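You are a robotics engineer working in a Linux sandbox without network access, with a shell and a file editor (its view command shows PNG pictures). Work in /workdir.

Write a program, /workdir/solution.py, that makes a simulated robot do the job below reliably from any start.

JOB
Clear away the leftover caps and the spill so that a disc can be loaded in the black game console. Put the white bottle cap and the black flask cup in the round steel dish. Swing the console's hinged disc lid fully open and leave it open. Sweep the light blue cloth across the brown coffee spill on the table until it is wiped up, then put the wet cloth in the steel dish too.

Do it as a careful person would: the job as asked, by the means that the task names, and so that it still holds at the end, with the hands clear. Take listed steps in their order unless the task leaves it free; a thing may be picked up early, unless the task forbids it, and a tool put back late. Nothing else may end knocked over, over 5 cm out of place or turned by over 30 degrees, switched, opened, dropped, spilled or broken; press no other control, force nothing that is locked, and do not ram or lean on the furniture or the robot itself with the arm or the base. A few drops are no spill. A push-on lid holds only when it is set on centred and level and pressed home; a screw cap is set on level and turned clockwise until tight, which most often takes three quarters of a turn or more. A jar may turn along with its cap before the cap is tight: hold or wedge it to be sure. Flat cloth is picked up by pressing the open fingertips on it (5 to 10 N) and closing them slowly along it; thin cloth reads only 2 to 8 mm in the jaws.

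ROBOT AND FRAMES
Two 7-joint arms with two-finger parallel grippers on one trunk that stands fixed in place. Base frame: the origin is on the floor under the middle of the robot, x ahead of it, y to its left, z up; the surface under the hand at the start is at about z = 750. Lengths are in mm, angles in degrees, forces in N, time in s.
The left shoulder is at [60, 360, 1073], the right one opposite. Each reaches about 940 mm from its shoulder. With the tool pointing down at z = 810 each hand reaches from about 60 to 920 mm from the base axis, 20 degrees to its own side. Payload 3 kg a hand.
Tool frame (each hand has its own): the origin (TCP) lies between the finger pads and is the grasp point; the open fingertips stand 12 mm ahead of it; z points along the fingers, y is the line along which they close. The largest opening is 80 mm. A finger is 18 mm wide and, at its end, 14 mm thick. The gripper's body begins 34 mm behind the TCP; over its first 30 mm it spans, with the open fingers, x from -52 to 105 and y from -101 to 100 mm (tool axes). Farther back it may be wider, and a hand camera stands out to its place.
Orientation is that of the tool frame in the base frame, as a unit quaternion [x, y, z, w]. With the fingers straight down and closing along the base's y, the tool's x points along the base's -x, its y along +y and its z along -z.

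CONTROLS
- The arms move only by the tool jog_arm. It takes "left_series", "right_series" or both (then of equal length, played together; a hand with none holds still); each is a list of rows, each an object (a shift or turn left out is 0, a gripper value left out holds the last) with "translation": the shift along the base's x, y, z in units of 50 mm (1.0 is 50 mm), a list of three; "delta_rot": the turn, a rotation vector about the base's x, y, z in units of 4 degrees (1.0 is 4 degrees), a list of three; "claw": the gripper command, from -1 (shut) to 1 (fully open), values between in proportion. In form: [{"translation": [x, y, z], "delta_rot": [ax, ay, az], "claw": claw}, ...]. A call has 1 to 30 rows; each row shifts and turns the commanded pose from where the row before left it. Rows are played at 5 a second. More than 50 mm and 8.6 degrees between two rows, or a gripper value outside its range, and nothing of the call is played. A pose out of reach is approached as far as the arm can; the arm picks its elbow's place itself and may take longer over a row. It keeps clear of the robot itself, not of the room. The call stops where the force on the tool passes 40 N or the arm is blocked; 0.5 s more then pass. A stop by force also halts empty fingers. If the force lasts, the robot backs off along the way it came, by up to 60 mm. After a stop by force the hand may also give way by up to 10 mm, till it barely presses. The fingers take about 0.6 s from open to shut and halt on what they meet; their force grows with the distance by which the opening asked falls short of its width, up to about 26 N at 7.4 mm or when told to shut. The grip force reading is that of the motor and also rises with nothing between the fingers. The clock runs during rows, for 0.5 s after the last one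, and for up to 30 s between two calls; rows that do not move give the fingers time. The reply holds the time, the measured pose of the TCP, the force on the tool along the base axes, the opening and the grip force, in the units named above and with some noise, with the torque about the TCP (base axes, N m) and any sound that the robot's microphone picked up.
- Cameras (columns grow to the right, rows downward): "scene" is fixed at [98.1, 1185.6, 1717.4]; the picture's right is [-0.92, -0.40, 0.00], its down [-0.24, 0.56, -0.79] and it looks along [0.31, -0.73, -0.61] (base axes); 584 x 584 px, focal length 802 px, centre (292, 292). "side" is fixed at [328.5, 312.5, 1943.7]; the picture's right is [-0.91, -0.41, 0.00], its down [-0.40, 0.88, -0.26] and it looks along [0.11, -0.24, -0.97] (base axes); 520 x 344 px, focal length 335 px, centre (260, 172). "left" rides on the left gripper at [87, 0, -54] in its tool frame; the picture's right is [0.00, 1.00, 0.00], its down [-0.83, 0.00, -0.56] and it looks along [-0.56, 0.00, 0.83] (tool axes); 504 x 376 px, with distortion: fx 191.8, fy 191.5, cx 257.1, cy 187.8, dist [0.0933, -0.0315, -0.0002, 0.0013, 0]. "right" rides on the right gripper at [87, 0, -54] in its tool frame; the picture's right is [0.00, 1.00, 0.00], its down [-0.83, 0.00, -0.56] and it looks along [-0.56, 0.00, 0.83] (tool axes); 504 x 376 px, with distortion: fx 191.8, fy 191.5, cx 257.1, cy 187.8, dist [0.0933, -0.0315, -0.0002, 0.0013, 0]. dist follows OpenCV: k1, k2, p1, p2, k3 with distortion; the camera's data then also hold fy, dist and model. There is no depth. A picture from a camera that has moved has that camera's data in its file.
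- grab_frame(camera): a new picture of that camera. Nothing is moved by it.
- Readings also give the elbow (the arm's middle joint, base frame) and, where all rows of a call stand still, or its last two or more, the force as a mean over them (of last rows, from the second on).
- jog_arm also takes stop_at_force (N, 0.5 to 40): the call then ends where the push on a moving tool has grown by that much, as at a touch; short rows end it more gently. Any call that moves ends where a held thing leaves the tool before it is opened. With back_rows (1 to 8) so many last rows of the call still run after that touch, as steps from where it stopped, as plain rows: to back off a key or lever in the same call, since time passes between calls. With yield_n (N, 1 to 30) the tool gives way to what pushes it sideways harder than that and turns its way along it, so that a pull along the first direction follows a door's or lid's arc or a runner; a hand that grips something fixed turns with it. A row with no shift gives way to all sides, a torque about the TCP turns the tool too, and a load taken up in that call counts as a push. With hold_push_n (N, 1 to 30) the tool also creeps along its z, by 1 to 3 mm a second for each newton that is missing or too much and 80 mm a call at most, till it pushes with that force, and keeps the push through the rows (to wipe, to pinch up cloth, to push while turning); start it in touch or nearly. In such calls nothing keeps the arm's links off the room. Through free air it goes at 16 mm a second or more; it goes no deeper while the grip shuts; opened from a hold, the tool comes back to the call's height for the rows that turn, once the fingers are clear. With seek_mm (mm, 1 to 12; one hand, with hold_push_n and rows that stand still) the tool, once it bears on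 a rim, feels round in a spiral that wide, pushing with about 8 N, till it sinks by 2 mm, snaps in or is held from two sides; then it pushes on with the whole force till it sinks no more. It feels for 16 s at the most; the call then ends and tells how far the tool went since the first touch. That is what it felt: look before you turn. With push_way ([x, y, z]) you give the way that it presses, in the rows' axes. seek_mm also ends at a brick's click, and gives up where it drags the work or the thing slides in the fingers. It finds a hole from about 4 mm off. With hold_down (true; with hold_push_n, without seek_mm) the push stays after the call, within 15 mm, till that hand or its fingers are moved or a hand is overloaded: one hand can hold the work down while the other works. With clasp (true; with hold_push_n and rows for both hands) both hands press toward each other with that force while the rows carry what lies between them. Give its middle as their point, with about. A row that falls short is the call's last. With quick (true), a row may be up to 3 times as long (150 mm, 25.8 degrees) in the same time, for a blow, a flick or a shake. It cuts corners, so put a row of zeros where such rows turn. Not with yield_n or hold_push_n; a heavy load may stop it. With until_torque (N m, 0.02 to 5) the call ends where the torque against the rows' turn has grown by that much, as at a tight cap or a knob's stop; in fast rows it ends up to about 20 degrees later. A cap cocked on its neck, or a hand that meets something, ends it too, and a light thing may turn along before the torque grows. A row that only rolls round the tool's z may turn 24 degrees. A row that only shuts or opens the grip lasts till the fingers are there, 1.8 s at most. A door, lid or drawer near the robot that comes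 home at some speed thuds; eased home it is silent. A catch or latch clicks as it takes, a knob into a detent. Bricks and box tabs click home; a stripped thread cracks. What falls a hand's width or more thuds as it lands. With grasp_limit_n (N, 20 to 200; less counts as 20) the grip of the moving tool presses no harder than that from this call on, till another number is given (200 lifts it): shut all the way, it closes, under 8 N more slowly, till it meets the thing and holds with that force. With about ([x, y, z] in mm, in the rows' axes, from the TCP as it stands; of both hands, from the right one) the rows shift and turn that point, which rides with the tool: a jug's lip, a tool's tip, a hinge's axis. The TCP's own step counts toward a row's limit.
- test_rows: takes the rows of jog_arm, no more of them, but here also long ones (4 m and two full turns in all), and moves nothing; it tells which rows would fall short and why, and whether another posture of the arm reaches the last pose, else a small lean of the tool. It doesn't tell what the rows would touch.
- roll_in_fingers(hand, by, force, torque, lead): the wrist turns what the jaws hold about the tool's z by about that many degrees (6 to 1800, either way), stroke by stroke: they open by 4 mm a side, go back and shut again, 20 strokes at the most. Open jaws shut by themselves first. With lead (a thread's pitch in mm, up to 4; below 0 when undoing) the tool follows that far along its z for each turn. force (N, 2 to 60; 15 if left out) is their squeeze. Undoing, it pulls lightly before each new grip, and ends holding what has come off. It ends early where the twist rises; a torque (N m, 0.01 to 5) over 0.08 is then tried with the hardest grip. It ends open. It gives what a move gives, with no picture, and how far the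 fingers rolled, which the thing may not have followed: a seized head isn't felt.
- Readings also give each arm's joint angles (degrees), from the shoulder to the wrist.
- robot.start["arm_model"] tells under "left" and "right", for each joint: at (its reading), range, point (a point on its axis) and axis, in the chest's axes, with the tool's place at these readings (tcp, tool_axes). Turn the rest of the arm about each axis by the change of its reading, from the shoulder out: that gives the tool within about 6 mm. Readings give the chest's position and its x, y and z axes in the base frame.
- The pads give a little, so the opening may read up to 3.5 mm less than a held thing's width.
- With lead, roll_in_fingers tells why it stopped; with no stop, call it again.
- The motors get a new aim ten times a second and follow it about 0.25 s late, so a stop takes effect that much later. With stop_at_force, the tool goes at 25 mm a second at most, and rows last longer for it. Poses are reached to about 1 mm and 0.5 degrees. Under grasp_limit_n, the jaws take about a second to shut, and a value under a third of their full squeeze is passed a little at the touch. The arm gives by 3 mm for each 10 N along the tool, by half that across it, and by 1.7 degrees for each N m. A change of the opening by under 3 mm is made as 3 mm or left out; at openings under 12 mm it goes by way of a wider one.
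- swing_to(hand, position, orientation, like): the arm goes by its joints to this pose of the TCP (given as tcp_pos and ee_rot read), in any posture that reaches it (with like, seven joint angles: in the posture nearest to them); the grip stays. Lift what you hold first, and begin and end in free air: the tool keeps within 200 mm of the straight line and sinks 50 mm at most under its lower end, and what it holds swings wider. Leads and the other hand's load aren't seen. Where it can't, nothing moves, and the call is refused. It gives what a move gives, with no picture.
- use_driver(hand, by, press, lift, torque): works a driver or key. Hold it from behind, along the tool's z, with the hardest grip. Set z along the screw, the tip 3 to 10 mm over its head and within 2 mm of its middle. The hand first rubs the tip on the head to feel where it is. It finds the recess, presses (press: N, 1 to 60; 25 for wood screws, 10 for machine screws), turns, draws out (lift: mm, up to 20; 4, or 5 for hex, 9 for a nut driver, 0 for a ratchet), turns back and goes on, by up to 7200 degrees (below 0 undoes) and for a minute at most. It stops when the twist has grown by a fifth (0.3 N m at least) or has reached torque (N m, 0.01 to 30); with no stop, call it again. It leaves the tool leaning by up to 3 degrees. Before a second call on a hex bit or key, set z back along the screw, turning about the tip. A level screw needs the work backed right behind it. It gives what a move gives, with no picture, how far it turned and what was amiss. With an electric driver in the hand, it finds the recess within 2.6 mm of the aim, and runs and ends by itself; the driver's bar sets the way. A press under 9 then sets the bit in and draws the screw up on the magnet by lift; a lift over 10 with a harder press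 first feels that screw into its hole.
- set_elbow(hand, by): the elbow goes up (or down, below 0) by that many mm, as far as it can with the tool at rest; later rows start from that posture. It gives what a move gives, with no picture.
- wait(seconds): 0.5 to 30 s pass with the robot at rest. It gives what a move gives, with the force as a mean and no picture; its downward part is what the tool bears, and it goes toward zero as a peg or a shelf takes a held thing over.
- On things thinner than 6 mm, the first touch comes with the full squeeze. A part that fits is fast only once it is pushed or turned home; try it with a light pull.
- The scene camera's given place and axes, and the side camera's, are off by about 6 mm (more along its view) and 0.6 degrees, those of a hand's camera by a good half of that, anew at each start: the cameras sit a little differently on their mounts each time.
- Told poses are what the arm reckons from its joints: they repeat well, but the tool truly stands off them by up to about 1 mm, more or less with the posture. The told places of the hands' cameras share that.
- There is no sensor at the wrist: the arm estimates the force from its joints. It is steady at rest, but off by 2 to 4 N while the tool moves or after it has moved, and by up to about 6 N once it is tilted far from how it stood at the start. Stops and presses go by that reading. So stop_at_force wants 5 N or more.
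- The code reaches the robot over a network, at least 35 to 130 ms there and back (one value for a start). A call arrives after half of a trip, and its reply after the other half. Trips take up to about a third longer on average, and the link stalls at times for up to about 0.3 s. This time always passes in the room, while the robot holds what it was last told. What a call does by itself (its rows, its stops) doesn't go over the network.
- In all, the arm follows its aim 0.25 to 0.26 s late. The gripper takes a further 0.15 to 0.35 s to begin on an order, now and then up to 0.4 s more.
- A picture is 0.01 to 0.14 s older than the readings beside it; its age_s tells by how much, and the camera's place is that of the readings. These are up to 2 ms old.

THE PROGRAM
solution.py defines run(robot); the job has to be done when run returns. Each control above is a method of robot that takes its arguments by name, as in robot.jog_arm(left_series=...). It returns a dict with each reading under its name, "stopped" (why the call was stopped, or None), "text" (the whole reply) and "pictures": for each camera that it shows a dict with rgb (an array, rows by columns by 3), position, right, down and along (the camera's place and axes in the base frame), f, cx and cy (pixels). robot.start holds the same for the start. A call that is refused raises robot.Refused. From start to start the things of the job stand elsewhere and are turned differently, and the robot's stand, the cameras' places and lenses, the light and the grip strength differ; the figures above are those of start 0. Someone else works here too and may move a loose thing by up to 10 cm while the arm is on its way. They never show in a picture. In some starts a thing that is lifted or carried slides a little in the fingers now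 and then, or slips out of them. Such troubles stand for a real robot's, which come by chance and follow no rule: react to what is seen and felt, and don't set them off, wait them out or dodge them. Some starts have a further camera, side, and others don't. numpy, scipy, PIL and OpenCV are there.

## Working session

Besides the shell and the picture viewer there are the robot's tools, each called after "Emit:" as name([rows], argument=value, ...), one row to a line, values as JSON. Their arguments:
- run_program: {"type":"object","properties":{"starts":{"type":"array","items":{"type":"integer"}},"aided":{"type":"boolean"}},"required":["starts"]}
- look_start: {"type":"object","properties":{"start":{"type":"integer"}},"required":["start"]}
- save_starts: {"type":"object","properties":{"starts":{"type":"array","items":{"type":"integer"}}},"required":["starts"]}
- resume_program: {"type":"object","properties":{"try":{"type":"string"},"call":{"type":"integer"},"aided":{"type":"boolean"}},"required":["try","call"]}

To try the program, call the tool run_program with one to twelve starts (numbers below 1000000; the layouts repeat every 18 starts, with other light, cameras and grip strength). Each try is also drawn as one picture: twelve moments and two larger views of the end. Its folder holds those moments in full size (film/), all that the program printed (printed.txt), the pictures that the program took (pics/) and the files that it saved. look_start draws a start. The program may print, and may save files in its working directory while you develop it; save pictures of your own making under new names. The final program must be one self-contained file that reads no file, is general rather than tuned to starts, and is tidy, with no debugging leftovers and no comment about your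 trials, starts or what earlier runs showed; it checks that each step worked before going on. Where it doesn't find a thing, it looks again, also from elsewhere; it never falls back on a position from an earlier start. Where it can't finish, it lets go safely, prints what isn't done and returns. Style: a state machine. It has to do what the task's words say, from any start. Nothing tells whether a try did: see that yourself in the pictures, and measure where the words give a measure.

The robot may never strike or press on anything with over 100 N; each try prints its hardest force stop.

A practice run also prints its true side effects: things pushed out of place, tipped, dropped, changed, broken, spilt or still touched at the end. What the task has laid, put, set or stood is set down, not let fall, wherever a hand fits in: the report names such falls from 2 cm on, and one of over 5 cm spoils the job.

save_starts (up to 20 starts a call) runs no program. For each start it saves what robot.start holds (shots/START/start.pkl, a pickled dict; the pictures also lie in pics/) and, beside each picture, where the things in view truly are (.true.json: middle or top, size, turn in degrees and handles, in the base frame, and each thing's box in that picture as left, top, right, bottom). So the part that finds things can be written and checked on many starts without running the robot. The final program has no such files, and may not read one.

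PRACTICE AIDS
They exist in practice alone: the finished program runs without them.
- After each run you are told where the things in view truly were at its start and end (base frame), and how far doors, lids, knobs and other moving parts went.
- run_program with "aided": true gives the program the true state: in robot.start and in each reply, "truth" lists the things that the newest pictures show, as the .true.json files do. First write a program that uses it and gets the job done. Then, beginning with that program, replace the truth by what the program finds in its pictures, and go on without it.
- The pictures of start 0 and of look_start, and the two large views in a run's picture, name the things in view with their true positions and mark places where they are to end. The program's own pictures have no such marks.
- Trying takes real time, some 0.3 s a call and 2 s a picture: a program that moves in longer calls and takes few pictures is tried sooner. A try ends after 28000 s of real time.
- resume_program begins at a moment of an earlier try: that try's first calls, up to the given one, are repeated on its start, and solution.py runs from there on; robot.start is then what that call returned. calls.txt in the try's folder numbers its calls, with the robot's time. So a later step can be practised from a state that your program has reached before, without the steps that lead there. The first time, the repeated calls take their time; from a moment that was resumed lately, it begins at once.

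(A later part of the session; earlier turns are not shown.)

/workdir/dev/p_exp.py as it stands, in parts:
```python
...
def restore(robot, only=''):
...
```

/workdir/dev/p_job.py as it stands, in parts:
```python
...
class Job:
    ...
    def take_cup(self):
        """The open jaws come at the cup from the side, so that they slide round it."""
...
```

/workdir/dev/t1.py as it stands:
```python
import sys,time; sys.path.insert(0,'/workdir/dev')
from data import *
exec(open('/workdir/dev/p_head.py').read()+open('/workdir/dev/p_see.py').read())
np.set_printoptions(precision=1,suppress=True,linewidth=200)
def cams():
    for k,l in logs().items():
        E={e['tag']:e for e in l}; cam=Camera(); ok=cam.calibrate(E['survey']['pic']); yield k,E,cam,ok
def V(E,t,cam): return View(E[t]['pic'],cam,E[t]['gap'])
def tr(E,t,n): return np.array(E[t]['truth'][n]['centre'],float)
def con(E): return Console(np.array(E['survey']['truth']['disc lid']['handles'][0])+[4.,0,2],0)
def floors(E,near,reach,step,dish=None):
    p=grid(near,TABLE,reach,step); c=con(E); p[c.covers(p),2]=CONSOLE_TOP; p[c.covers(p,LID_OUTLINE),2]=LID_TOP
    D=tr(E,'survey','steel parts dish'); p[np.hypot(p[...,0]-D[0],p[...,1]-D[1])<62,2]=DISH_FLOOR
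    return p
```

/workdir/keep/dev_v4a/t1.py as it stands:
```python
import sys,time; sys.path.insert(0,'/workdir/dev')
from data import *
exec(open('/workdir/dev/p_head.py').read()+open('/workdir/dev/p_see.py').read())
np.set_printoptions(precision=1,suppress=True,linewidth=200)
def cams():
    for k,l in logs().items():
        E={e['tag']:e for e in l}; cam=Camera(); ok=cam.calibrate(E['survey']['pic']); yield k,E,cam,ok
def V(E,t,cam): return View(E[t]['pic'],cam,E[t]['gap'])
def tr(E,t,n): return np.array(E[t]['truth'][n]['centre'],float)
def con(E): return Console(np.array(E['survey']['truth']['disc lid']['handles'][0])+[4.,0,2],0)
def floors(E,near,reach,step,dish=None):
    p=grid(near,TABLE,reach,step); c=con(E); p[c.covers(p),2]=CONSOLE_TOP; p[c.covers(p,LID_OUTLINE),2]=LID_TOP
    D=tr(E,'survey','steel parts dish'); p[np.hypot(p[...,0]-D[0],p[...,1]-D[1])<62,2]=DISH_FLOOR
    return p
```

```bash
cd /workdir; sed -n 420,545p dev/p_job.py; cat dev/p_see.py; cat dev/p_dbg.py dev/p_exp.py dev/build.sh dev/exp.sh dev/e8.py
```

```text
        cup = self.cup_place()
        choices = [aim(tilt, heading) for heading in headings for tilt in (0, -10, -20, 15)]
        for rot in choices:
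            if (room_beside_cup(cup, hand_outline(pos, rot, opening)) > 4
                    and self.arm.reaches([(at(pos, CRUISE), rot), (pos, rot)])):
                return rot
        raise Trouble('there is no room for the hand at the cloth')

    def pinch_cloth(self, point, heading, opening):
        arm, heading = self.arm, heading + (0, 45, -45)[len(self.blocked) % 3]
        rot = self.aim_past_cup(at(point, CLOTH_TOP + 12), (heading, heading + 180), opening)
        arm.travel(at(point, CRUISE), rot, opening=opening)
        if not arm.move(at(point, CLOTH_TOP + 20), step=10, stop_at_force=9):
            arm.touch_down(CLOTH_TOP, CLOTH_TOP + 12)
        if arm.pos[2] > DISH_RIM:
            self.blocked.append(heading)
            raise Trouble('the hand met something above the cloth')
        arm.pinch()
        if not 1.5 < arm.gap < 30:
            raise Trouble('the cloth is not in the fingers')
        self.load = 'cloth'

    def take_cloth(self):
        self.sight('spill')
        centre = self.sight('cloth')
        outward = unit(bearing(centre - SHOULDER))
        self.pinch_cloth(centre + np.clip(285 - apart(centre, SHOULDER), 0, 60) * outward, 0, 80)
        return self.wipe

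    def wipe(self):
        """Press the cloth on the table and draw it to and fro across the spill, then off to the side."""
        arm, spill = self.arm, self.places['spill']
        middle = at(spill - 15 * unit(0), arm.pos[2])
        along = unit(bearing(middle - arm.pos))
        stops = [middle + distance * along for distance in (25, -40, 25, -205)]
        arm.follow([(stop, arm.rot) for stop in stops], step=12, hold_push_n=6)
        self.release(80)
        arm.rise(40)
        arm.travel(*self.station('spill'))
        self.look()
        if self.spot('spill', spill, 100) is not None:
            return self.take_cloth
        cloth = self.spot('cloth', self.places['cloth'], 140)
        if cloth is not None and np.linalg.norm(self.cloth.points - spill, axis=1).min() < 30:
            return self.take_cloth
        return self.next_step()

    def take_corner(self):
        """Held near a corner, the cloth hangs slim enough to go in beside the cup."""
        centre, dish = self.sight('cloth'), self.places['dish']
        spokes = self.cloth.points - centre
        from_dish = np.linalg.norm((self.cloth.points - dish)[:, :2], axis=1)
        merit = np.linalg.norm(spokes, axis=1) + spokes @ unit(40) + 3 * np.minimum(from_dish, DISH_RADIUS + 85)
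        corner = spokes[np.argmax(merit)]
        self.pinch_cloth(centre + corner - 38 * unit(bearing(corner)), bearing(corner), 50)
        self.arm.move(at(self.arm.pos, DISH_RIM + 60 + HANG['cloth']), step=20)
        return self.put_cloth

    def put_cloth(self):
        """Lower the cloth into the crescent beside the cup, its corners in line along the crescent."""
        arm = self.arm
        dish = self.sight('dish')
        if not arm.holding:
            raise Trouble('the fingers are empty')
        out, along, rot = unit(self.free_side), unit(self.free_side + 90), aim(0, self.free_side + 55)
        path = [(at(dish + outward * out + sideways * along, DISH_RIM + height), rot) for outward, sideways, height
                in ((68, 22, 250), (68, 22, 175), (35, 2, 148), (35, 8, 100), (36, 14, 16))]
        arm.follow(path[:1], step=20)
        arm.follow(path[1:], step=6, stop_at_force=9)
        if arm.pos[2] > DISH_RIM + (45 if self.visits[self.put_cloth] < 3 else 75):
            arm.move(at(arm.pos, path[0][0][2]), step=20)
            return self.put_cloth
        self.release(30)
        arm.rise(110, step=15)
        self.tidyings = 0
        return self.check_cloth

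    def check_cloth(self):
        dish = self.sight('dish')
        patches = [blob.points for blob in self.view.blobs(BLUE, DISH_RIM, dish, 200, 2)
                   if apart(blob.centre, dish) < DISH_RADIUS + 70]
        if sum(map(len, patches)) < 500:
            return self.take_corner
        spokes = np.vstack(patches) - at(dish, DISH_RIM)
        distances = np.linalg.norm(spokes, axis=1)
        over = distances > DISH_RADIUS + 4
        print('cloth in/out', 4 * np.sum(~over), 4 * np.sum(over), distances.max().round())
        if over.mean() > 0.6:
            self.places['cloth'] = at(dish + spokes.mean(0), CLOTH_TOP)
            return self.take_corner
        self.tidyings += 1
        if over.mean() < min(0.04 + 0.03 * self.tidyings, 0.25):    # a stiff fold may stay over the rim
            return self.next_step()
        self.overhang = bearing(spokes[np.argmax(distances)] + 2 * spokes[over].mean(0))
        return self.fold_cloth if over.mean() > 0.35 or self.tidyings % 3 == 0 else self.tuck_cloth

    def tuck_cloth(self):
        """Pressed down just inside the rim, a fold that stands out over it is drawn in."""
        arm, dish = self.arm, self.places['dish']
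        heading = self.free_side + np.clip(bearing(unit(self.overhang - self.free_side)), -70, 70)
        path = [at(dish + outward * unit(heading), z)
                for outward, z in ((60, DISH_RIM + 80), (58, DISH_RIM + 27), (42, DISH_FLOOR + 20))]
        rot = self.aim_past_cup(path[-1], ((heading + self.free_side) / 2, heading, self.free_side), 0)
        arm.travel(path[0], rot, opening=0)
        arm.follow([(pos, rot) for pos in path[1:]], step=5, stop_at_force=8)
        arm.rise(80, step=15)
        return self.check_cloth

    def fold_cloth(self):
        """Take a flap that lies out of the dish, lift it over the rim and lay it inside."""
        arm, dish, out = self.arm, self.places['dish'], unit(self.overhang)
        self.pinch_cloth(dish + (DISH_RADIUS + 18) * out, self.overhang, 80)
        path = [at(arm.pos, DISH_RIM + 30), at(dish + 70 * out, DISH_RIM + 75), at(dish + 30 * out, DISH_RIM + 75)]
        arm.follow([(pos, arm.rot) for pos in path], step=10)
        arm.move(at(dish + 40 * out, DISH_RIM + 2), step=6, stop_at_force=9)
        self.release(30)
        arm.rise(90, step=15)
        return self.check_cloth


def run(robot):
    Job(robot).run()
# ---------------------------------------------------------------------------------------------
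# Seeing

Blob = namedtuple('Blob', 'centre area length width heading points')


class Camera:
    """The left hand's camera, with its mounting error and colour cast taken out."""

    # Outline of one open finger pad in the camera's axes; the other pad mirrors it.
    PAD = np.array([(41.6, 25.5), (32.7, 25.7), (31.0, 31.3), (31.3, 35.7), (33.4, 40.5), (35.1, 46.2), (42.2, 46.4), (47.8, 37.7)])
    PAD_DEPTH = 79.6

    def __init__(self):
        self.shift, self.turn, self.white = np.zeros(3), np.eye(3), np.ones(3)

    def calibrate(self, picture):
        """Fit the dark pads' outline to a picture taken with open jaws; tell whether it fits."""
        pixels = picture['rgb'][::3, ::3].reshape(-1, 3).astype(float)
        pixels = pixels[(pixels.min(1) > 30) & (pixels.max(1) < 235)]
        self.white = 1 / np.median(pixels / pixels[:, 1:2], axis=0)

        grey = cv2.GaussianBlur(picture['rgb'].mean(2), (0, 0), 0.8)
        image = np.log(grey / np.percentile(grey, 80) + 0.1)
        sides = np.roll(self.PAD, -1, axis=0) - self.PAD
        normals = sides[:, ::-1] * [-1, 1] / np.linalg.norm(sides, axis=1)[:, None]
        bands = []
        for offset in (-0.6, 0.6):
            band = np.vstack([self.PAD + part * sides + offset * normals for part in np.linspace(0.1, 0.9, 6)])
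            band = np.c_[band, np.full(len(band), self.PAD_DEPTH)]
            bands.append(np.vstack([band, band * [-1, 1, 1]]))

        def misfit(error):
            turn = Rotation.from_euler('z', error[3], degrees=True).as_matrix()
            uv = project(picture, (np.array(bands) - error[:3]) @ turn.T)
            inner, outer = ndimage.map_coordinates(image, [uv[..., 1], uv[..., 0]], order=1)
            return 0.005 * error[3] ** 2 - np.tanh((outer - inner) / 0.8).mean()

        guesses = itertools.product(np.arange(-8, 9), np.arange(-8, 9), np.arange(-12, 13, 3), [0])
        guess = np.array(min(guesses, key=misfit), float)
        fit = minimize(misfit, guess, method='Nelder-Mead',
                       options={'initial_simplex': np.vstack([guess, guess + 0.7 * np.eye(4)]), 'xatol': 0.02})
        self.shift, self.turn = fit.x[:3], Rotation.from_euler('z', fit.x[3], degrees=True).as_matrix()
        return -fit.fun > 0.45


def project(picture, points):
    """Pixels of points given in the camera's axes; points out of its field land far outside."""
    k1, k2, p1, p2, k3 = picture['dist']
    depth = np.maximum(points[..., 2], 1.0)
    x, y = points[..., 0] / depth, points[..., 1] / depth
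    r2 = x * x + y * y
    radial = np.where(r2 < 2.8, 1 + r2 * (k1 + r2 * (k2 + r2 * k3)), 10.0)
    u = x * radial + 2 * p1 * x * y + p2 * (r2 + 2 * x * x)
    v = y * radial + p1 * (r2 + 2 * y * y) + 2 * p2 * x * y
    return np.stack([picture['cx'] + picture['f'] * u, picture['cy'] + picture['fy'] * v], -1)


class View:
    """One picture, to be read at points of the base frame."""

    def __init__(self, picture, camera, gap):
        told = np.array([picture['right'], picture['down'], picture['along']], float)
        self.picture = picture
        self.axes = camera.turn @ told
        self.eye = np.array(picture['position'], float) + camera.shift @ told
        self.rgb = (picture['rgb'] * camera.white).astype(np.float32)
        self.grey = cv2.GaussianBlur(self.rgb.mean(2), (0, 0), 0.7)
        self.log = np.log(self.grey + 12)
        self.clear = np.ones(self.grey.shape, np.float32)
        for side in (-1, 1):
            finger = [(0.8 * gap - 12, 48), (0.8 * gap + 68, 48), (gap + 175, 188), (gap + 20, 188),
                      (0.8 * gap - 12, 112)]
            corners = [(picture['cx'] + side * u, picture['cy'] + v) for u, v in finger]
            cv2.fillPoly(self.clear, [np.array(corners, np.int32)], 0)
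        self.clear[-22:] = 0

    def pixels(self, points):
        return project(self.picture, (points - self.eye) @ self.axes.T).clip(-99, 999)

    def read(self, image, points):
        """The image's values at a 2-D array of points, zero outside the picture."""
        return cv2.remap(image, self.pixels(points).astype(np.float32), None, cv2.INTER_LINEAR)

    def sees(self, points):
        return self.read(self.clear, points) > 0.99

    def shows(self, colour, points):
        hue, saturation, value = cv2.split(cv2.cvtColor(self.read(self.rgb, points), cv2.COLOR_RGB2HSV))
        return (hue > colour[0]) & (hue < colour[1]) & (saturation > colour[2]) & (value > 20)

    def blobs(self, colour, z, near, reach, step):
        """Patches of a colour, measured as lying level at height z, the largest first."""
        points = grid(near, z, reach, step)
        labels, _ = ndimage.label(ndimage.binary_opening(self.shows(colour, points) & self.sees(points)))
        chromas, found = np.ptp(self.read(self.rgb, points), axis=2), []
        for number, box in enumerate(ndimage.find_objects(labels), 1):
            inside, chroma = labels[box] == number, chromas[box]
            inside = ndimage.binary_fill_holes(inside & (chroma > 0.4 * np.median(chroma[inside])))
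            if inside.sum() >= 12:
                found.append(measure(points[box][inside], step))
        return sorted(found, key=lambda blob: -blob.area)

    def ring(self, near, z, reach, step, radius):
        """For each grid point, how well edges follow a level circle round it, where the cloth hides none (0 to 1)."""
        margin = int(radius / step) + 4
        points = grid(near, z, reach + margin * step, step)
        image = cv2.GaussianBlur(self.read(self.log, points), (0, 0), 0.8)
        cloth = ndimage.binary_opening(self.shows(BLUE, points), iterations=2)
        usable = ndimage.binary_erosion(self.sees(points) & ~cloth, iterations=3)
        edges = edge_directions((np.gradient(image, axis=0) + 1j * np.gradient(image, axis=1)) * usable, 0.02)
        offsets = np.arange(-margin, margin + 1) * step
        spoke = offsets[:, None] + 1j * offsets[None, :] + 1e-6
        band = np.exp(-0.5 * ((np.abs(spoke) - radius) / step) ** 2)
        band /= band.sum()
        kernel = band * (spoke / np.abs(spoke)) ** 2
        score = cv2.filter2D(edges.real, -1, kernel.real) + cv2.filter2D(edges.imag, -1, kernel.imag)
        score /= 1 - np.minimum(cv2.filter2D(cloth.astype(float), -1, band), 0.4)
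        return score[margin:-margin, margin:-margin]


def edge_directions(slope, grain):
    """Complex slopes with their angles doubled, so that light and dark may swap; near 1 long at clear edges."""
    return slope ** 2 / (np.abs(slope) ** 2 + grain ** 2)


def grid(near, z, reach, step):
    count = int(round(reach / step))
    offsets = np.arange(-count, count + 1) * step
    x, y = np.meshgrid(near[0] + offsets, near[1] + offsets, indexing='ij')
    return np.stack([x, y, np.full(x.shape, float(z))], -1)


def measure(points, step):
    centre = points.mean(0)
    spread, axes = np.linalg.eigh(np.cov(points[:, :2].T))
    width, length = np.sqrt(12 * np.maximum(spread, 0))
    return Blob(centre, len(points) * step ** 2, length, width, bearing(axes[:, 1]), points)


def peak(score, points):
    """The place and height of a score map's summit."""
    row, column = np.unravel_index(score.argmax(), score.shape)
    box = np.s_[max(row - 2, 0):row + 3, max(column - 2, 0):column + 3]
    weights = np.maximum(score[box] - 0.85 * score.max(), 0) + 1e-9
    return np.average(points[box].reshape(-1, 3), axis=0, weights=weights.ravel()), score.max()


class Console(namedtuple('Console', 'tab heading')):
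    """The console's place: the middle of the shut lid's tab, and the way from there to the hinge."""

    def point(self, back, left, z):
        return at(self.tab + back * unit(self.heading) + left * unit(self.heading + 90), z)

    def on_lid(self, angle, radius, above=0.0):
        """A point that rides on the lid, so far from the hinge, with the lid open by angle."""
        sine, cosine = math.sin(math.radians(angle)), math.cos(math.radians(angle))
        return self.point(TAB_TO_HINGE - radius * cosine + above * sine, 0,
                          HINGE_HEIGHT + radius * sine + above * cosine)

    def height(self, points, margin=0.0):
        """The height of what lies under the points while the lid is shut."""
        back, left = (points - self.tab) @ unit(self.heading), (points - self.tab) @ unit(self.heading + 90)
        heights = np.full(back.shape, TABLE)
        for backs, lefts, top in CONSOLE_TIERS:
            heights[(abs(back - back.clip(*backs)) <= margin) & (abs(left - left.clip(*lefts)) <= margin)] = top
        return heights


def find_console(view, near, reach, step):
    """The console is known by the lid's teal tab with the yellow label just before it."""
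    labels = [b for b in view.blobs(YELLOW, CONSOLE_TOP, near, reach, step) if 70 < b.length < 110 and b.width < 32]
    tabs = [b for b in view.blobs(TEAL, TAB_TOP + 1, near, reach, step) if 38 < b.length < 64 and 10 < b.width < 32]
    for label in labels:
        for tab in tabs:
            if apart(tab.centre, label.centre) < 40:
                across = unit(label.heading + 90)
                return Console(tab.centre, bearing(across * np.sign(across @ (tab.centre - label.centre))))
    return None


def find_dish(view, near, reach, step):
    score = (0.65 * view.ring(near, DISH_RIM, reach, step, DISH_RADIUS - 1)
             + 0.35 * view.ring(near, DISH_FLOOR, reach, step, DISH_FLOOR_RADIUS))
    return peak(score, grid(near, 0, reach, step))


def find_cap(view, feet):
    """The cap is colourless and brighter than what lies round it: an even disc or, mouth up, a thin ring."""
    points = feet + CAP_HEIGHT * UP
    spokes = [unit(angle) for angle in range(0, 360, 20)]
    hollow, top, wall, outside = (np.array([view.read(view.log, points + (CAP_RADIUS + offset) * s) for s in spokes])
                                  for offset in (-5, -2.5, -1.7, 2.5))
    disc = np.tanh((top - outside) / 0.5).mean(0) - top.std(0)
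    ring = np.tanh((wall - np.maximum(hollow, outside)) / 0.15).mean(0) - wall.std(0)
    rgb = view.read(view.rgb, points)
    return peak(np.maximum(disc, ring) * (rgb.min(2) > 0.78 * rgb.max(2)) * view.sees(points), feet)


def find_cup(view, feet, step):
    """The cup is a blunt, colourless cone: edges follow its outline, whatever lies behind it."""
    centres = feet.reshape(-1, 1, 3)
    x, y, height = np.moveaxis(view.eye - centres, -1, 0)
    overhang = CUP_TOP_RADIUS * height - CUP_RADIUS * (height - CUP_HEIGHT)
    half = np.arccos(np.clip(overhang / (CUP_HEIGHT * np.hypot(x, y) + 1), -1, 1))

    # The outline runs along the near foot, up one side, round the far top and down the other side.
    foot, side, top = np.linspace(-0.9, 0.9, 9), np.linspace(0.1, 0.85, 7), np.linspace(-0.92, 0.92, 13)
    angle = np.arctan2(y, x) + np.hstack([half * foot, half + 0 * side, np.pi + (np.pi - half) * top, 0 * side - half])
    level = np.r_[0 * foot, side, 1 + 0 * top, side[::-1]][:, None]
    radius = CUP_RADIUS + (CUP_TOP_RADIUS - CUP_RADIUS) * level - 3 * (level == 1)
    outward = np.stack([np.cos(angle), np.sin(angle), 0 * angle], -1)
    outline = centres + radius * outward + CUP_HEIGHT * level * UP

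    pixels = view.pixels(outline) @ [1, 1j]
    tangent = np.roll(pixels, 1, axis=1) - np.roll(pixels, -1, axis=1) + 1e-3
    image = cv2.GaussianBlur(view.log, (0, 0), 0.4 * step)
    edges = edge_directions((np.gradient(image, axis=1) + 1j * np.gradient(image, axis=0)) * view.clear, 0.012)
    seen = view.read(edges.real.copy(), outline) + 1j * view.read(edges.imag.copy(), outline)
    along = -(seen / (tangent / np.abs(tangent)) ** 2).real
    score = np.average(along, axis=1, weights=np.abs(tangent)).reshape(feet.shape[:2])
    middle = view.read(view.rgb, feet + 0.5 * CUP_HEIGHT * UP)
    return peak(score * (np.ptp(middle, axis=2) < 20), feet)


def find_lying_cup(view, dish):
    """A cup on its side in the dish shows only as a patch that is darker than any reflection there."""
    points, inner = grid(dish, DISH_FLOOR + 50, 56, 2), np.s_[11:-11, 11:-11]
    table = np.percentile(view.read(view.grey, grid(dish, TABLE, 130, 5)), 70)
    place, darkness = peak(1 - ndimage.uniform_filter(view.read(view.grey, points), 22)[inner] / table, points[inner])
    return place if darkness > 0.58 else None


def find_cloth(view, near, reach, step):
    """The cloth is the largest light blue patch on the table, flat or crumpled."""
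    for blob in view.blobs(BLUE, CLOTH_TOP, near, reach, step):
        rgb = np.median(view.read(view.rgb, blob.points[None, ::7])[0], axis=0)
        if 4000 < blob.area < 45000 and blob.length < 300 and 0.2 < 1 - rgb[0] / rgb[2] < 0.5:
            return blob
    return None


def find_spill(view, near, reach, step, least_area):
    """Coffee is brown: of the hue of orange things, but darker than the table round it."""
    for blob in view.blobs(BROWN, TABLE, near, reach, step):
        red = np.median(view.read(view.rgb, blob.points[None])[0, :, 0])
        table = np.percentile(view.read(view.grey, grid(blob.centre, TABLE, 60, 4)), 70)
        if least_area < blob.area < 12000 and red < 0.8 * table:
            return blob
    return None


def lid_angle(view, console):
    """How far the lid stands open, told by where on its arc the teal tab shows; None if nowhere."""
    angles = np.arange(-8, 116)
    across = np.arange(-18, 19, 4)[:, None] * unit(console.heading + 90)
    points = np.array([console.on_lid(angle, TAB_TO_HINGE + 2, 4) + across for angle in angles])
    teal = view.shows(TEAL, points).mean(1) > 0.6
    return float(np.median(angles[teal])) if teal.any() else None




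# ---- development logging
import pickle, sys
def run(robot):
    job = Job(robot); log = []
    pic0, spot0 = job.picture, job.spot
    def picture():
        p = pic0(); f = sys._getframe(1); names = []
        while f and f.f_code.co_name != 'run': names.append(f.f_code.co_name); f = f.f_back
        log.append(dict(tag='/'.join(n for n in names[::-1] if n not in ('look', 'wrapped')), pic=p, gap=job.arm.gap, pos=job.arm.pos, quat=job.arm.rot.as_quat(), found={}, places=dict(job.places)))
        return p
    def spot(name, near, reach):
        p = spot0(name, near, reach); log[-1]['found'][name] = p
        if (p is None and log[-1]['tag'] not in ('wipe', 'prepare')) or (p is not None and reach < 300 and apart(p, near) > 12 and name in ('dish', 'console')): print('  ', len(log) - 1, log[-1]['tag'], name, None if p is None else p.round().tolist())
        return p
    job.picture, job.spot = picture, spot
    trail = []
    for n in 'take_cap put_cap take_cup put_cup check_cup check_lid lift_lid push_lid take_cloth wipe take_corner put_cloth tuck_cloth fold_cloth'.split():
        def wrap(f):
            def wrapped():
                if f.__name__ != 'check_cloth': trail.append(f.__name__)
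                return f()
            wrapped.__name__ = f.__name__; return wrapped
        setattr(job, n, wrap(getattr(job, n)))
    job.todo = {k: getattr(job, v.__name__) for k, v in job.todo.items()}
    try: job.run()
    finally:
        pickle.dump(log, open('log.pkl', 'wb'))
        print(len(trail), ' '.join(trail).replace('take_cap put_cap check_cup take_cup put_cup check_cup', 'CAPS').replace('check_lid lift_lid push_lid check_lid', 'LID').replace('take_cloth wipe take_corner put_cloth', 'CLOTH').replace('_cloth', ''), 'lid', round(job.lid, 1), 'pics', len(log))

# ---- experiment harness
import pickle, glob, json, os
from PIL import Image
CORNER = 40
def restore(robot, only=''):
    job = Job(robot); best = None
    for f in sorted(glob.glob('/workdir/runs/*/log.pkl')):
        if f.split('/')[-2] < '018' or only not in f: continue
        l = pickle.load(open(f, 'rb'))
        if not l or l[0]['tag'] != 'prepare': continue
        for i, e in enumerate(l):
            d = np.linalg.norm(e['pos'] - job.arm.pos)
            if best is None or d < best[0]: best = (d, f, l, i)
    d, f, l, i = best; print('restored', f.split('/')[-2], i, l[i]['tag'], round(d, 2))
    job.camera.calibrate(l[0]['pic']); job.places = dict(l[i]['places'])
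    e = [e for e in l[:i + 1] if e['found'].get('console') is not None][-1]
    job.console = find_console(View(e['pic'], job.camera, e['gap']), e['found']['console'], 140, 0.6)
    job.free_side = bearing(job.places['dish'] - SHOULDER)
    if job.arm.gap < 78: job.arm.opening = 0
    job.name = f.split('/')[-2][-3:]
    return job
def snap(job, name, cam='scene'):
    p = job.robot.grab_frame(camera=cam)['pictures'][cam]
    pickle.dump(dict(pic=p, pos=job.arm.pos, quat=job.arm.rot.as_quat(), places=job.places), open(f'{name}.pkl', 'wb'))
def top(job, name):
    d = job.sight('dish'); v = job.view
    im = v.read(v.rgb, grid(d, DISH_RIM, 130, 0.7))[::-1, ::-1]
    im = np.ascontiguousarray(np.clip(im * (170 / np.percentile(im, 90)), 0, 255).astype(np.uint8))
    cv2.circle(im, (im.shape[1] // 2,) * 2, 107, (255, 255, 0), 1)
    pts = np.vstack([b.points for b in v.blobs(BLUE, DISH_RIM, d, 150, 2)]) - d; r = np.linalg.norm(pts[:, :2], axis=1)
    text = '%s %s in %d out %d max %d' % (job.name, name, 4 * (r < 78).sum(), 4 * (r >= 78).sum(), r.max()); print(text)
    cv2.putText(im, text, (4, 14), 0, 0.5, (255, 255, 0), 1); Image.fromarray(im).save(f'top_{name}.png')

def which(robot, starts, batch='040'):
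    p = np.array(robot.start['left_tcp_pos']); rgb = robot.start['pictures']['left']['rgb'].astype(float)
    def d(s):
        l = pickle.load(open(f'/workdir/runs/{batch}_start{s}/log.pkl', 'rb'))
        return min(np.abs(e['pic']['rgb'] - rgb).mean() for e in l)
    return min(starts, key=d)
#!/bin/sh
cd /workdir; cat dev/p_head.py dev/p_see.py dev/p_arm.py dev/p_job.py > solution.py
[ "$1" = final ] || cat dev/p_dbg.py >> solution.py
python3 -m py_compile solution.py; python3 -m pyflakes solution.py 2>/dev/null; wc -l solution.py
#!/bin/sh
cd /workdir; cat dev/p_head.py dev/p_see.py dev/p_arm.py dev/p_job.py dev/p_exp.py $1 > solution.py; python3 -m py_compile solution.py
def run(robot):
    job = restore(robot, '058_start128'); arm = job.arm
    j0 = robot.jog_arm
    def jog(**k):
        r = j0(**k); print(len(k['left_series']), r['text'][:520].replace('\n', ' | ')); return r
    robot.jog_arm = jog
    grasp = job.places['cup'] + 46 * UP; heading = bearing(job.places['cup'] - SHOULDER) / 2
    try:
        arm.move(grasp - 58 * unit(heading), aim(15, heading), step=20)
        arm.move(grasp, step=10, stop_at_force=12)
    except Trouble as t:
        print(t); job.let_go(); job.sight('cup')
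```

```bash
cd /workdir; cat dev/ends.py; python3 dev/ends.py '058*'; ls view | head -30; ls runs | tail -20
```

```text
exec(open('/workdir/dev/t1.py').read())
items=[]
for k,l in logs(sys.argv[1]).items():
    cam=Camera(); cam.calibrate(l[0]['pic'])
    es=[e for e in l if e['tag'].startswith('check_cloth/sight')]
    for e in (es[1:2]+es[-1:] if len(sys.argv)>2 else es[-1:]):
        v=View(e['pic'],cam,e['gap']); d=e['found'].get('dish'); d=e['places']['dish'] if d is None else d
        im=v.read(v.rgb,grid(d,DISH_RIM,125,1))[::-1,::-1]
        im=np.ascontiguousarray(np.clip(im*(170/np.percentile(im,90)),0,255).astype(np.uint8)); cv2.circle(im,(125,125),75,(255,255,0),1)
        items.append((k[9:],im))
sheet(items,6,1)
a.png
b.png
c.png
047_start118
048_start116
049_start120
050_start118
051_start116
052_start120
053_start120
054_start116
055_start118
056_start120
057_start130
058_start121
058_start122
058_start123
058_start124
058_start125
058_start126
058_start127
058_start128
059_start128
```

View /workdir/view/a.png

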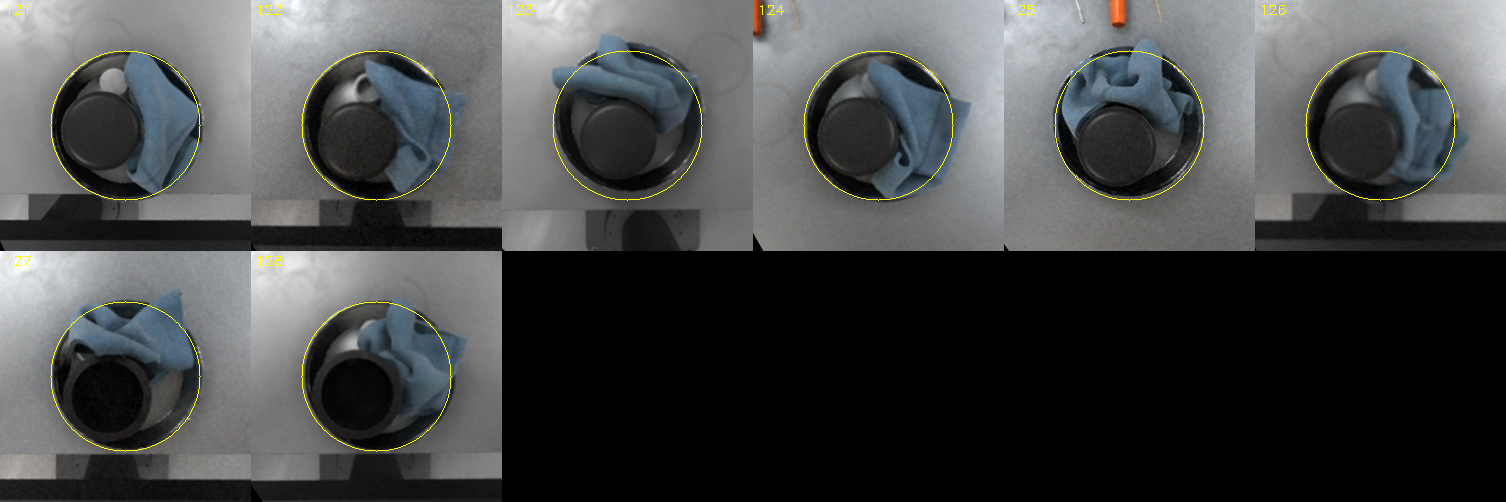

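```bash
cd /workdir; ls runs/058_start128; cat runs/058_start128/printed.txt; sed -n 20,75p runs/058_start128/calls.txt | cut -c1-200; cat runs/059_start128/printed.txt | cut -c1-700
```

```text
calls.txt
film
film.png
log.pkl
pics
printed.txt
solution.py
put_cup: stopped in row 8 (left hand): the held thing left the tool; the commanded pose is now the measured one
   11 take_cup/ready_to_grasp/still_there cup None
   13 take_cup/ready_to_grasp/still_there cup None
take_cup: the left hand did not get to [538.0, 215.0, 796.0]
take_cup: the left hand did not get to [581.0, 202.0, 955.0]
   15 take_cup/ready_to_grasp/still_there cup None
cloth in/out 6260 428 95.0
All done.
22 CAPS take_cup take_cup check_cup take_cup check_cup take_cup put_cup check_cup LID CLOTH lid 98.7 pics 28
20 31.4 s jog_arm
21 33.5 s jog_arm
22 35.0 s jog_arm
23 36.1 s jog_arm
24 37.4 s jog_arm
25 38.6 s jog_arm
26 41.7 s jog_arm
27 41.8 s grab_frame
28 45.4 s jog_arm
29 45.5 s grab_frame
30 45.6 s test_rows
31 47.3 s jog_arm
32 47.4 s grab_frame
33 48.5 s jog_arm
34 51.4 s jog_arm
35 53.0 s jog_arm
36 54.0 s jog_arm
37 56.0 s jog_arm
38 56.8 s jog_arm
39 57.9 s jog_arm
40 61.8 s jog_arm
41 63.7 s jog_arm
42 63.8 s grab_frame
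43 65.4 s jog_arm
44 65.5 s grab_frame
45 65.6 s test_rows
46 69.2 s jog_arm
47 69.2 s grab_frame
48 73.0 s jog_arm
49 73.1 s grab_frame
50 73.3 s test_rows
51 77.0 s jog_arm
52 77.1 s grab_frame
53 78.9 s jog_arm
54 80.8 s jog_arm
55 81.5 s jog_arm
56 82.3 s jog_arm
57 83.0 s jog_arm
58 83.8 s jog_arm
59 84.7 s jog_arm
60 87.8 s jog_arm
61 87.8 s grab_frame
62 88.0 s test_rows
63 91.8 s jog_arm
64 91.8 s grab_frame
65 92.8 s jog_arm
66 95.6 s jog_arm
67 97.3 s jog_arm
68 98.2 s jog_arm
69 100.7 s jog_arm
70 102.7 s jog_arm
71 102.8 s grab_frame
72 104.0 s jog_arm
73 106.4 s jog_arm
74 108.3 s jog_arm
75 109.3 s jog_arm
restored 058_start128 13 take_cup/ready_to_grasp/still_there 0.24
2 clock: 78.7 | left_tcp_pos: [480.5, 223.6, 796.6] | left_ee_rot: [0.075, 0.989, -0.012, 0.131] | left_force: [1.0, 0.4, -2.2] | left_moment: [0.01, 0.01, -0.03] | left_finger_gap: 80.0 | left_gripper_force: 0.0 | left_joint angles: [-150.8, -19.8, 161.5, 151.9, -41.9, -7.9, 46.3] | left_elbow: [230.1, 295.0, 1343.9] | right_tcp_pos: [329.7, -558.7, 1040.2] | right_ee_rot: [0.301, 0.954, 0.001, 0.0] | right_force: [-0.8, -1.7, 1.3] | right_moment: [0.14, -0.08, -0.16] | right_finger_gap: 80.0 | right_gripper_force: 0.0 | right_joint angles: [-5.
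6 clock: 79.8 | left_tcp_pos: [489.2, 222.5, 796.0] | left_ee_rot: [0.075, 0.989, -0.012, 0.131] | left_force: [-0.5, 1.9, -1.0] | left_moment: [-0.18, -0.22, 0.0] | left_finger_gap: 80.0 | left_gripper_force: 0.2 | left_joint angles: [-154.3, -20.3, 164.9, 150.3, -41.8, -6.8, 45.7] | left_elbow: [235.1, 300.0, 1342.0] | left hand out of reach, approached as far as the arm can: row 2 (row 2: joint 3 at its end (1 is at the shoulder); short by 10.0 mm and 0.0 degrees) | right_tcp_pos: [329.6, -558.7, 1040.2] | right_ee_rot: [0.301, 0.954, 
the left hand did not get to [538.0, 215.0, 796.0]
1 clock: 80.6 | left_tcp_pos: [489.2, 222.5, 796.0] | left_ee_rot: [0.075, 0.988, -0.012, 0.131] | left_force: [-0.5, 1.9, -1.1] | left_mean force: [-0.52, 1.91, -1.05] | left_moment: [-0.19, -0.22, 0.0] | left_finger_gap: 80.0 | left_gripper_force: 0.0 | left_joint angles: [-154.3, -20.3, 164.8, 150.4, -41.8, -6.8, 45.7] | left_elbow: [235.1, 300.0, 1342.0] | right_tcp_pos: [329.6, -558.7, 1040.2] | right_ee_rot: [0.301, 0.954, 0.001, 0.0] | right_force: [-0.9, -1.7, 1.2] | right_mean force: [-0.86, -1.7, 1.28] | right_moment: [0.13, -0.09, -0
9 clock: 81.3 | left_tcp_pos: [488.8, 223.6, 800.0] | left_ee_rot: [0.076, 0.988, -0.007, 0.133] | left_force: [0.5, 0.2, -1.9] | left_moment: [-0.01, -0.11, 0.1] | left_finger_gap: 80.0 | left_gripper_force: 0.2 | left_joint angles: [-152.2, -19.5, 163.0, 150.7, -41.8, -6.3, 45.9] | left_elbow: [229.9, 298.1, 1345.0] | left hand out of reach, approached as far as the arm can: row 1 (row 1: joint 3 at its end (1 is at the shoulder); short by 14.0 mm and 0.0 degrees) | right_tcp_pos: [329.5, -558.8, 1040.3] | right_ee_rot: [0.301, 0.954, 0
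12 clock: 82.1 | left_tcp_pos: [488.5, 224.3, 804.9] | left_ee_rot: [0.076, 0.988, -0.007, 0.133] | left_force: [-0.4, 0.8, -2.6] | left_moment: [0.1, -0.31, 0.09] | left_finger_gap: 80.0 | left_gripper_force: 0.0 | left_joint angles: [-151.9, -18.1, 164.1, 152.3, -32.5, -6.0, 37.7] | left_elbow: [224.1, 298.0, 1349.0] | left hand out of reach, approached as far as the arm can: row 1 (row 1: joint 3 at its end (1 is at the shoulder); short by 28.0 mm and 0.0 degrees) | right_tcp_pos: [329.5, -558.8, 1040.3] | right_ee_rot: [0.301, 0.954, 0
Traceback (most recent call last):
  File "solution.py", line 1028, in run
    arm.move(grasp, step=10, stop_at_force=12)
    ~~~~~~~~^^^^^^^^^^^^^^^^^^^^^^^^^^^^^^^^^^
  File "solution.py", line 377, in move
    return self.follow([(pos, self.rot if rot is None else rot)], **options)
           ~~~~~~~~~~~^^^^^^^^^^^^^^^^^^^^^^^^^^^^^^^^^^^^^^^^^^^^^^^^^^^^^^
  File "solution.py", line 373, in follow
    raise Trouble(f'the {self.side} hand did not get to {np.round(path[-1][0]).tolist()}')
<run_path>.Trouble: the left hand did not get to [538.0, 215.0, 796.0]

During handling of the above exception, another exception occurred:

Traceback (most recent call last):
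  File "solution.py", line 1030, in run
    print(t); job.let_go(); job.sight('cup')
                            ~~~~~~~~~^^^^^^^
  File "solution.py", line 600, in sight
    self.arm.travel(*self.station(name))
    ~~~~~~~~~~~~~~~^^^^^^^^^^^^^^^^^^^^^
  File "solution.py", line 388, in travel
    self.follow(path + [(at(pos, height), rot), (pos, rot)], opening=None if self.holding else opening)
    ~~~~~~~~~~~^^^^^^^^^^^^^^^^^^^^^^^^^^^^^^^^^^^^^^^^^^^^^^^^^^^^^^^^^^^^^^^^^^^^^^^^^^^^^^^^^^^^^^^^
  File "solution.py", line 373, in follow
    raise Trouble(f'the {self.side} hand did not get to {np.round(path[-1][0]).tolist()}')
<run_path>.Trouble: the left hand did not get to [581.0, 202.0, 955.0]
```

```bash
cd /workdir; cat > dev/e9.py <<'EOF'
def run(robot):
    job = restore(robot, '058_start128'); arm = job.arm
    for side in ('left',):
        for j in robot.start['arm_model'][side] if isinstance(robot.start['arm_model'][side], list) else robot.start['arm_model'][side].get('joints', []): print(j.get('range'), end=' ')
    j0 = robot.jog_arm
    def jog(**k):
        rows = k.pop('left_series')
        for i in range(0, len(rows), 4):
            r = j0(left_series=rows[i:i + 4], **k); print(np.round(r['left_tcp_pos']).astype(int), np.round(r['left_joint angles']).astype(int), 'SHORT' if 'out of reach' in r['text'] else '')
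            if r['stopped']: break
        print('--'); return r
    robot.jog_arm = jog
    print(np.round(robot.start['left_joint angles']))
    job.places['cup'] = np.array([538., 215., 750.])
    try:
        for _ in range(2):
            nxt = job.take_cup(); print(nxt.__name__)
    except Trouble as t:
        print(t)
EOF
dev/exp.sh dev/e9.py
```

```text
(no output)
```

Emit:
resume_program(try="058_start128", call=42)

```text
start 128: the program ran to its end; ended at 84 s after 20 calls; force stops 0; side effects: none; picture: runs/060_start128/film.png
truly, at the start (base frame, mm): bottle cap middle [750.0, 220.0, 819.0], turned -90.0 degrees; steel parts dish middle [310.0, 0.0, 771.0], turned -21.0 degrees; flask cup middle [820.0, 270.0, 844.0], turned -90.0 degrees; disc lid middle [796.0, 253.0, 809.0], turned to -0.0 degrees (shut 0.0, open 100.0); microfibre cloth middle [350.0, 478.0, 753.0], its own corners [[254.0, 561.0, 754.0], [266.0, 383.0, 753.0], [445.0, 395.0, 755.0], [434.0, 574.0, 753.0]], 100% lying open; console power plug middle [657.0, 102.0, 779.0], turned -90.0 degrees; alcohol bottle middle [495.0, -180.0, 846.0], turned -122.0 degrees; hook pick middle [545.0, -5.0, 758.0], turned 1.0 degrees; console power button middle [722.0, 116.0, 807.0], slid to -0.0 (shut 0.0, open 2.0); cotton bud middle [520.0, 42.0, 752.0], turned 17.0 degrees; torch button middle [495.0, 170.0, 770.0], slid to -0.0 (shut 0.0, open 2.0); wooden toothpick middle [515.0, -52.0, 751.0], turned 13.0 degrees; small glass dish middle [575.0, -95.0, 767.0], turned -90.0 degrees; console power cord middle [692.0, 46.0, 763.0]; pocket torch middle [495.0, 185.0, 760.0], turned -90.0 degrees; power strip switch middle [772.0, -25.0, 783.0], turned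 to 12.0 degrees (shut -12.0, open 12.0)
truly, at the end (base frame, mm): bottle cap middle [352.0, 4.0, 773.0], turned -94.0 degrees; steel parts dish middle [310.0, 0.0, 771.0], turned -21.0 degrees; flask cup middle [527.0, 212.0, 792.0], turned -108.0 degrees; disc lid middle [796.0, 253.0, 809.0], turned to -0.0 degrees (shut 0.0, open 100.0); microfibre cloth middle [350.0, 478.0, 753.0], its own corners [[254.0, 561.0, 754.0], [266.0, 383.0, 753.0], [445.0, 395.0, 755.0], [434.0, 574.0, 753.0]], 100% lying open; pocket torch middle [489.0, 184.0, 760.0], turned -87.0 degrees; torch button middle [490.0, 170.0, 770.0], slid to -0.0 (shut 0.0, open 2.0); console video plug middle [565.0, 297.0, 755.0], turned -140.0 degrees; cotton bud middle [520.0, 42.0, 752.0], turned 17.0 degrees; console power plug middle [657.0, 102.0, 779.0], turned -90.0 degrees; hook pick middle [545.0, -5.0, 758.0], turned 1.0 degrees; console power button middle [722.0, 116.0, 807.0], slid to -0.0 (shut 0.0, open 2.0); console power cord middle [692.0, 46.0, 763.0]; game console middle [780.0, 200.0, 778.0], turned -90.0 degrees; video lead middle [662.0, 452.0, 754.0]; small glass dish middle [575.0, -95.0, 767.0], turned -90.0 degrees
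truly, parts that move: disc lid turns from 0 (shut) to 100 (open) degrees: -0 at the start, -0 to -0 on the way, -0 at the end; console power button slides from 0 (shut) to 2 (open) mm: -0 at the start, -0 to -0 on the way, -0 at the end; torch button slides from 0 (shut) to 2 (open) mm: -0 at the start, -0 to -0 on the way, -0 at the end; power strip switch turns from -12 (shut) to 12 (open) degrees: 12 at the start, 12 to 12 on the way, 12 at the end; right thumb stick turns from 0 (shut) to 20 (open) degrees: 0 at the start, 0 to 0 on the way, 0 at the end; right stick dome turns from 0 (shut) to 20 (open) degrees: -0 at the start, -0 to -0 on the way, -0 at the end; number four button slides from 0 (shut) to 2 (open) mm: -0 at the start, -0 to -0 on the way, -0 at the end; monitor power button slides from 0 (shut) to 2 (open) mm: -0 at the start, -0 to -0 on the way, -0 at the end
restored 058_start128 9 take_cup/sight 0.24
[ 9. 36.  5. 81.  2. 86. 12.]
[581 202 965] [  9  20   6 106   4  78  14] 
[581 202 955] [  9  20   6 106   4  77  14] 
--
[522 214 961] [ 11  -4   7 144   0  34  13] 
[477 223 933] [-28 -10  42 164 -24  -8  32] 
[477 224 836] [-113  -24  130  161  -22  -28   38] 
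--
take_cup
[477 223 966] [ -4 -15  24 165  -4   0  16] 
[536 210 966] [  1   0  16 135   1  46  12] 
[580 202 955] [  2  21  15 106   1  77  16] 
--
[520 213 961] [  2  -4  16 144   1  33  12] 
[476 222 933] [-26 -10  44 165 -11  -8  22] 
[476 222 836] [-114  -23  132  162  -19  -28   35] 
--
[480 222 796] [-150  -20  161  152  -41   -8   46] 
--
[489 221 796] [-154  -20  165  150  -41   -7   45] SHORT
[492 221 795] [-152  -21  163  150  -40   -7   45] SHORT
--
the left hand did not get to [536.0, 213.0, 796.0]
```

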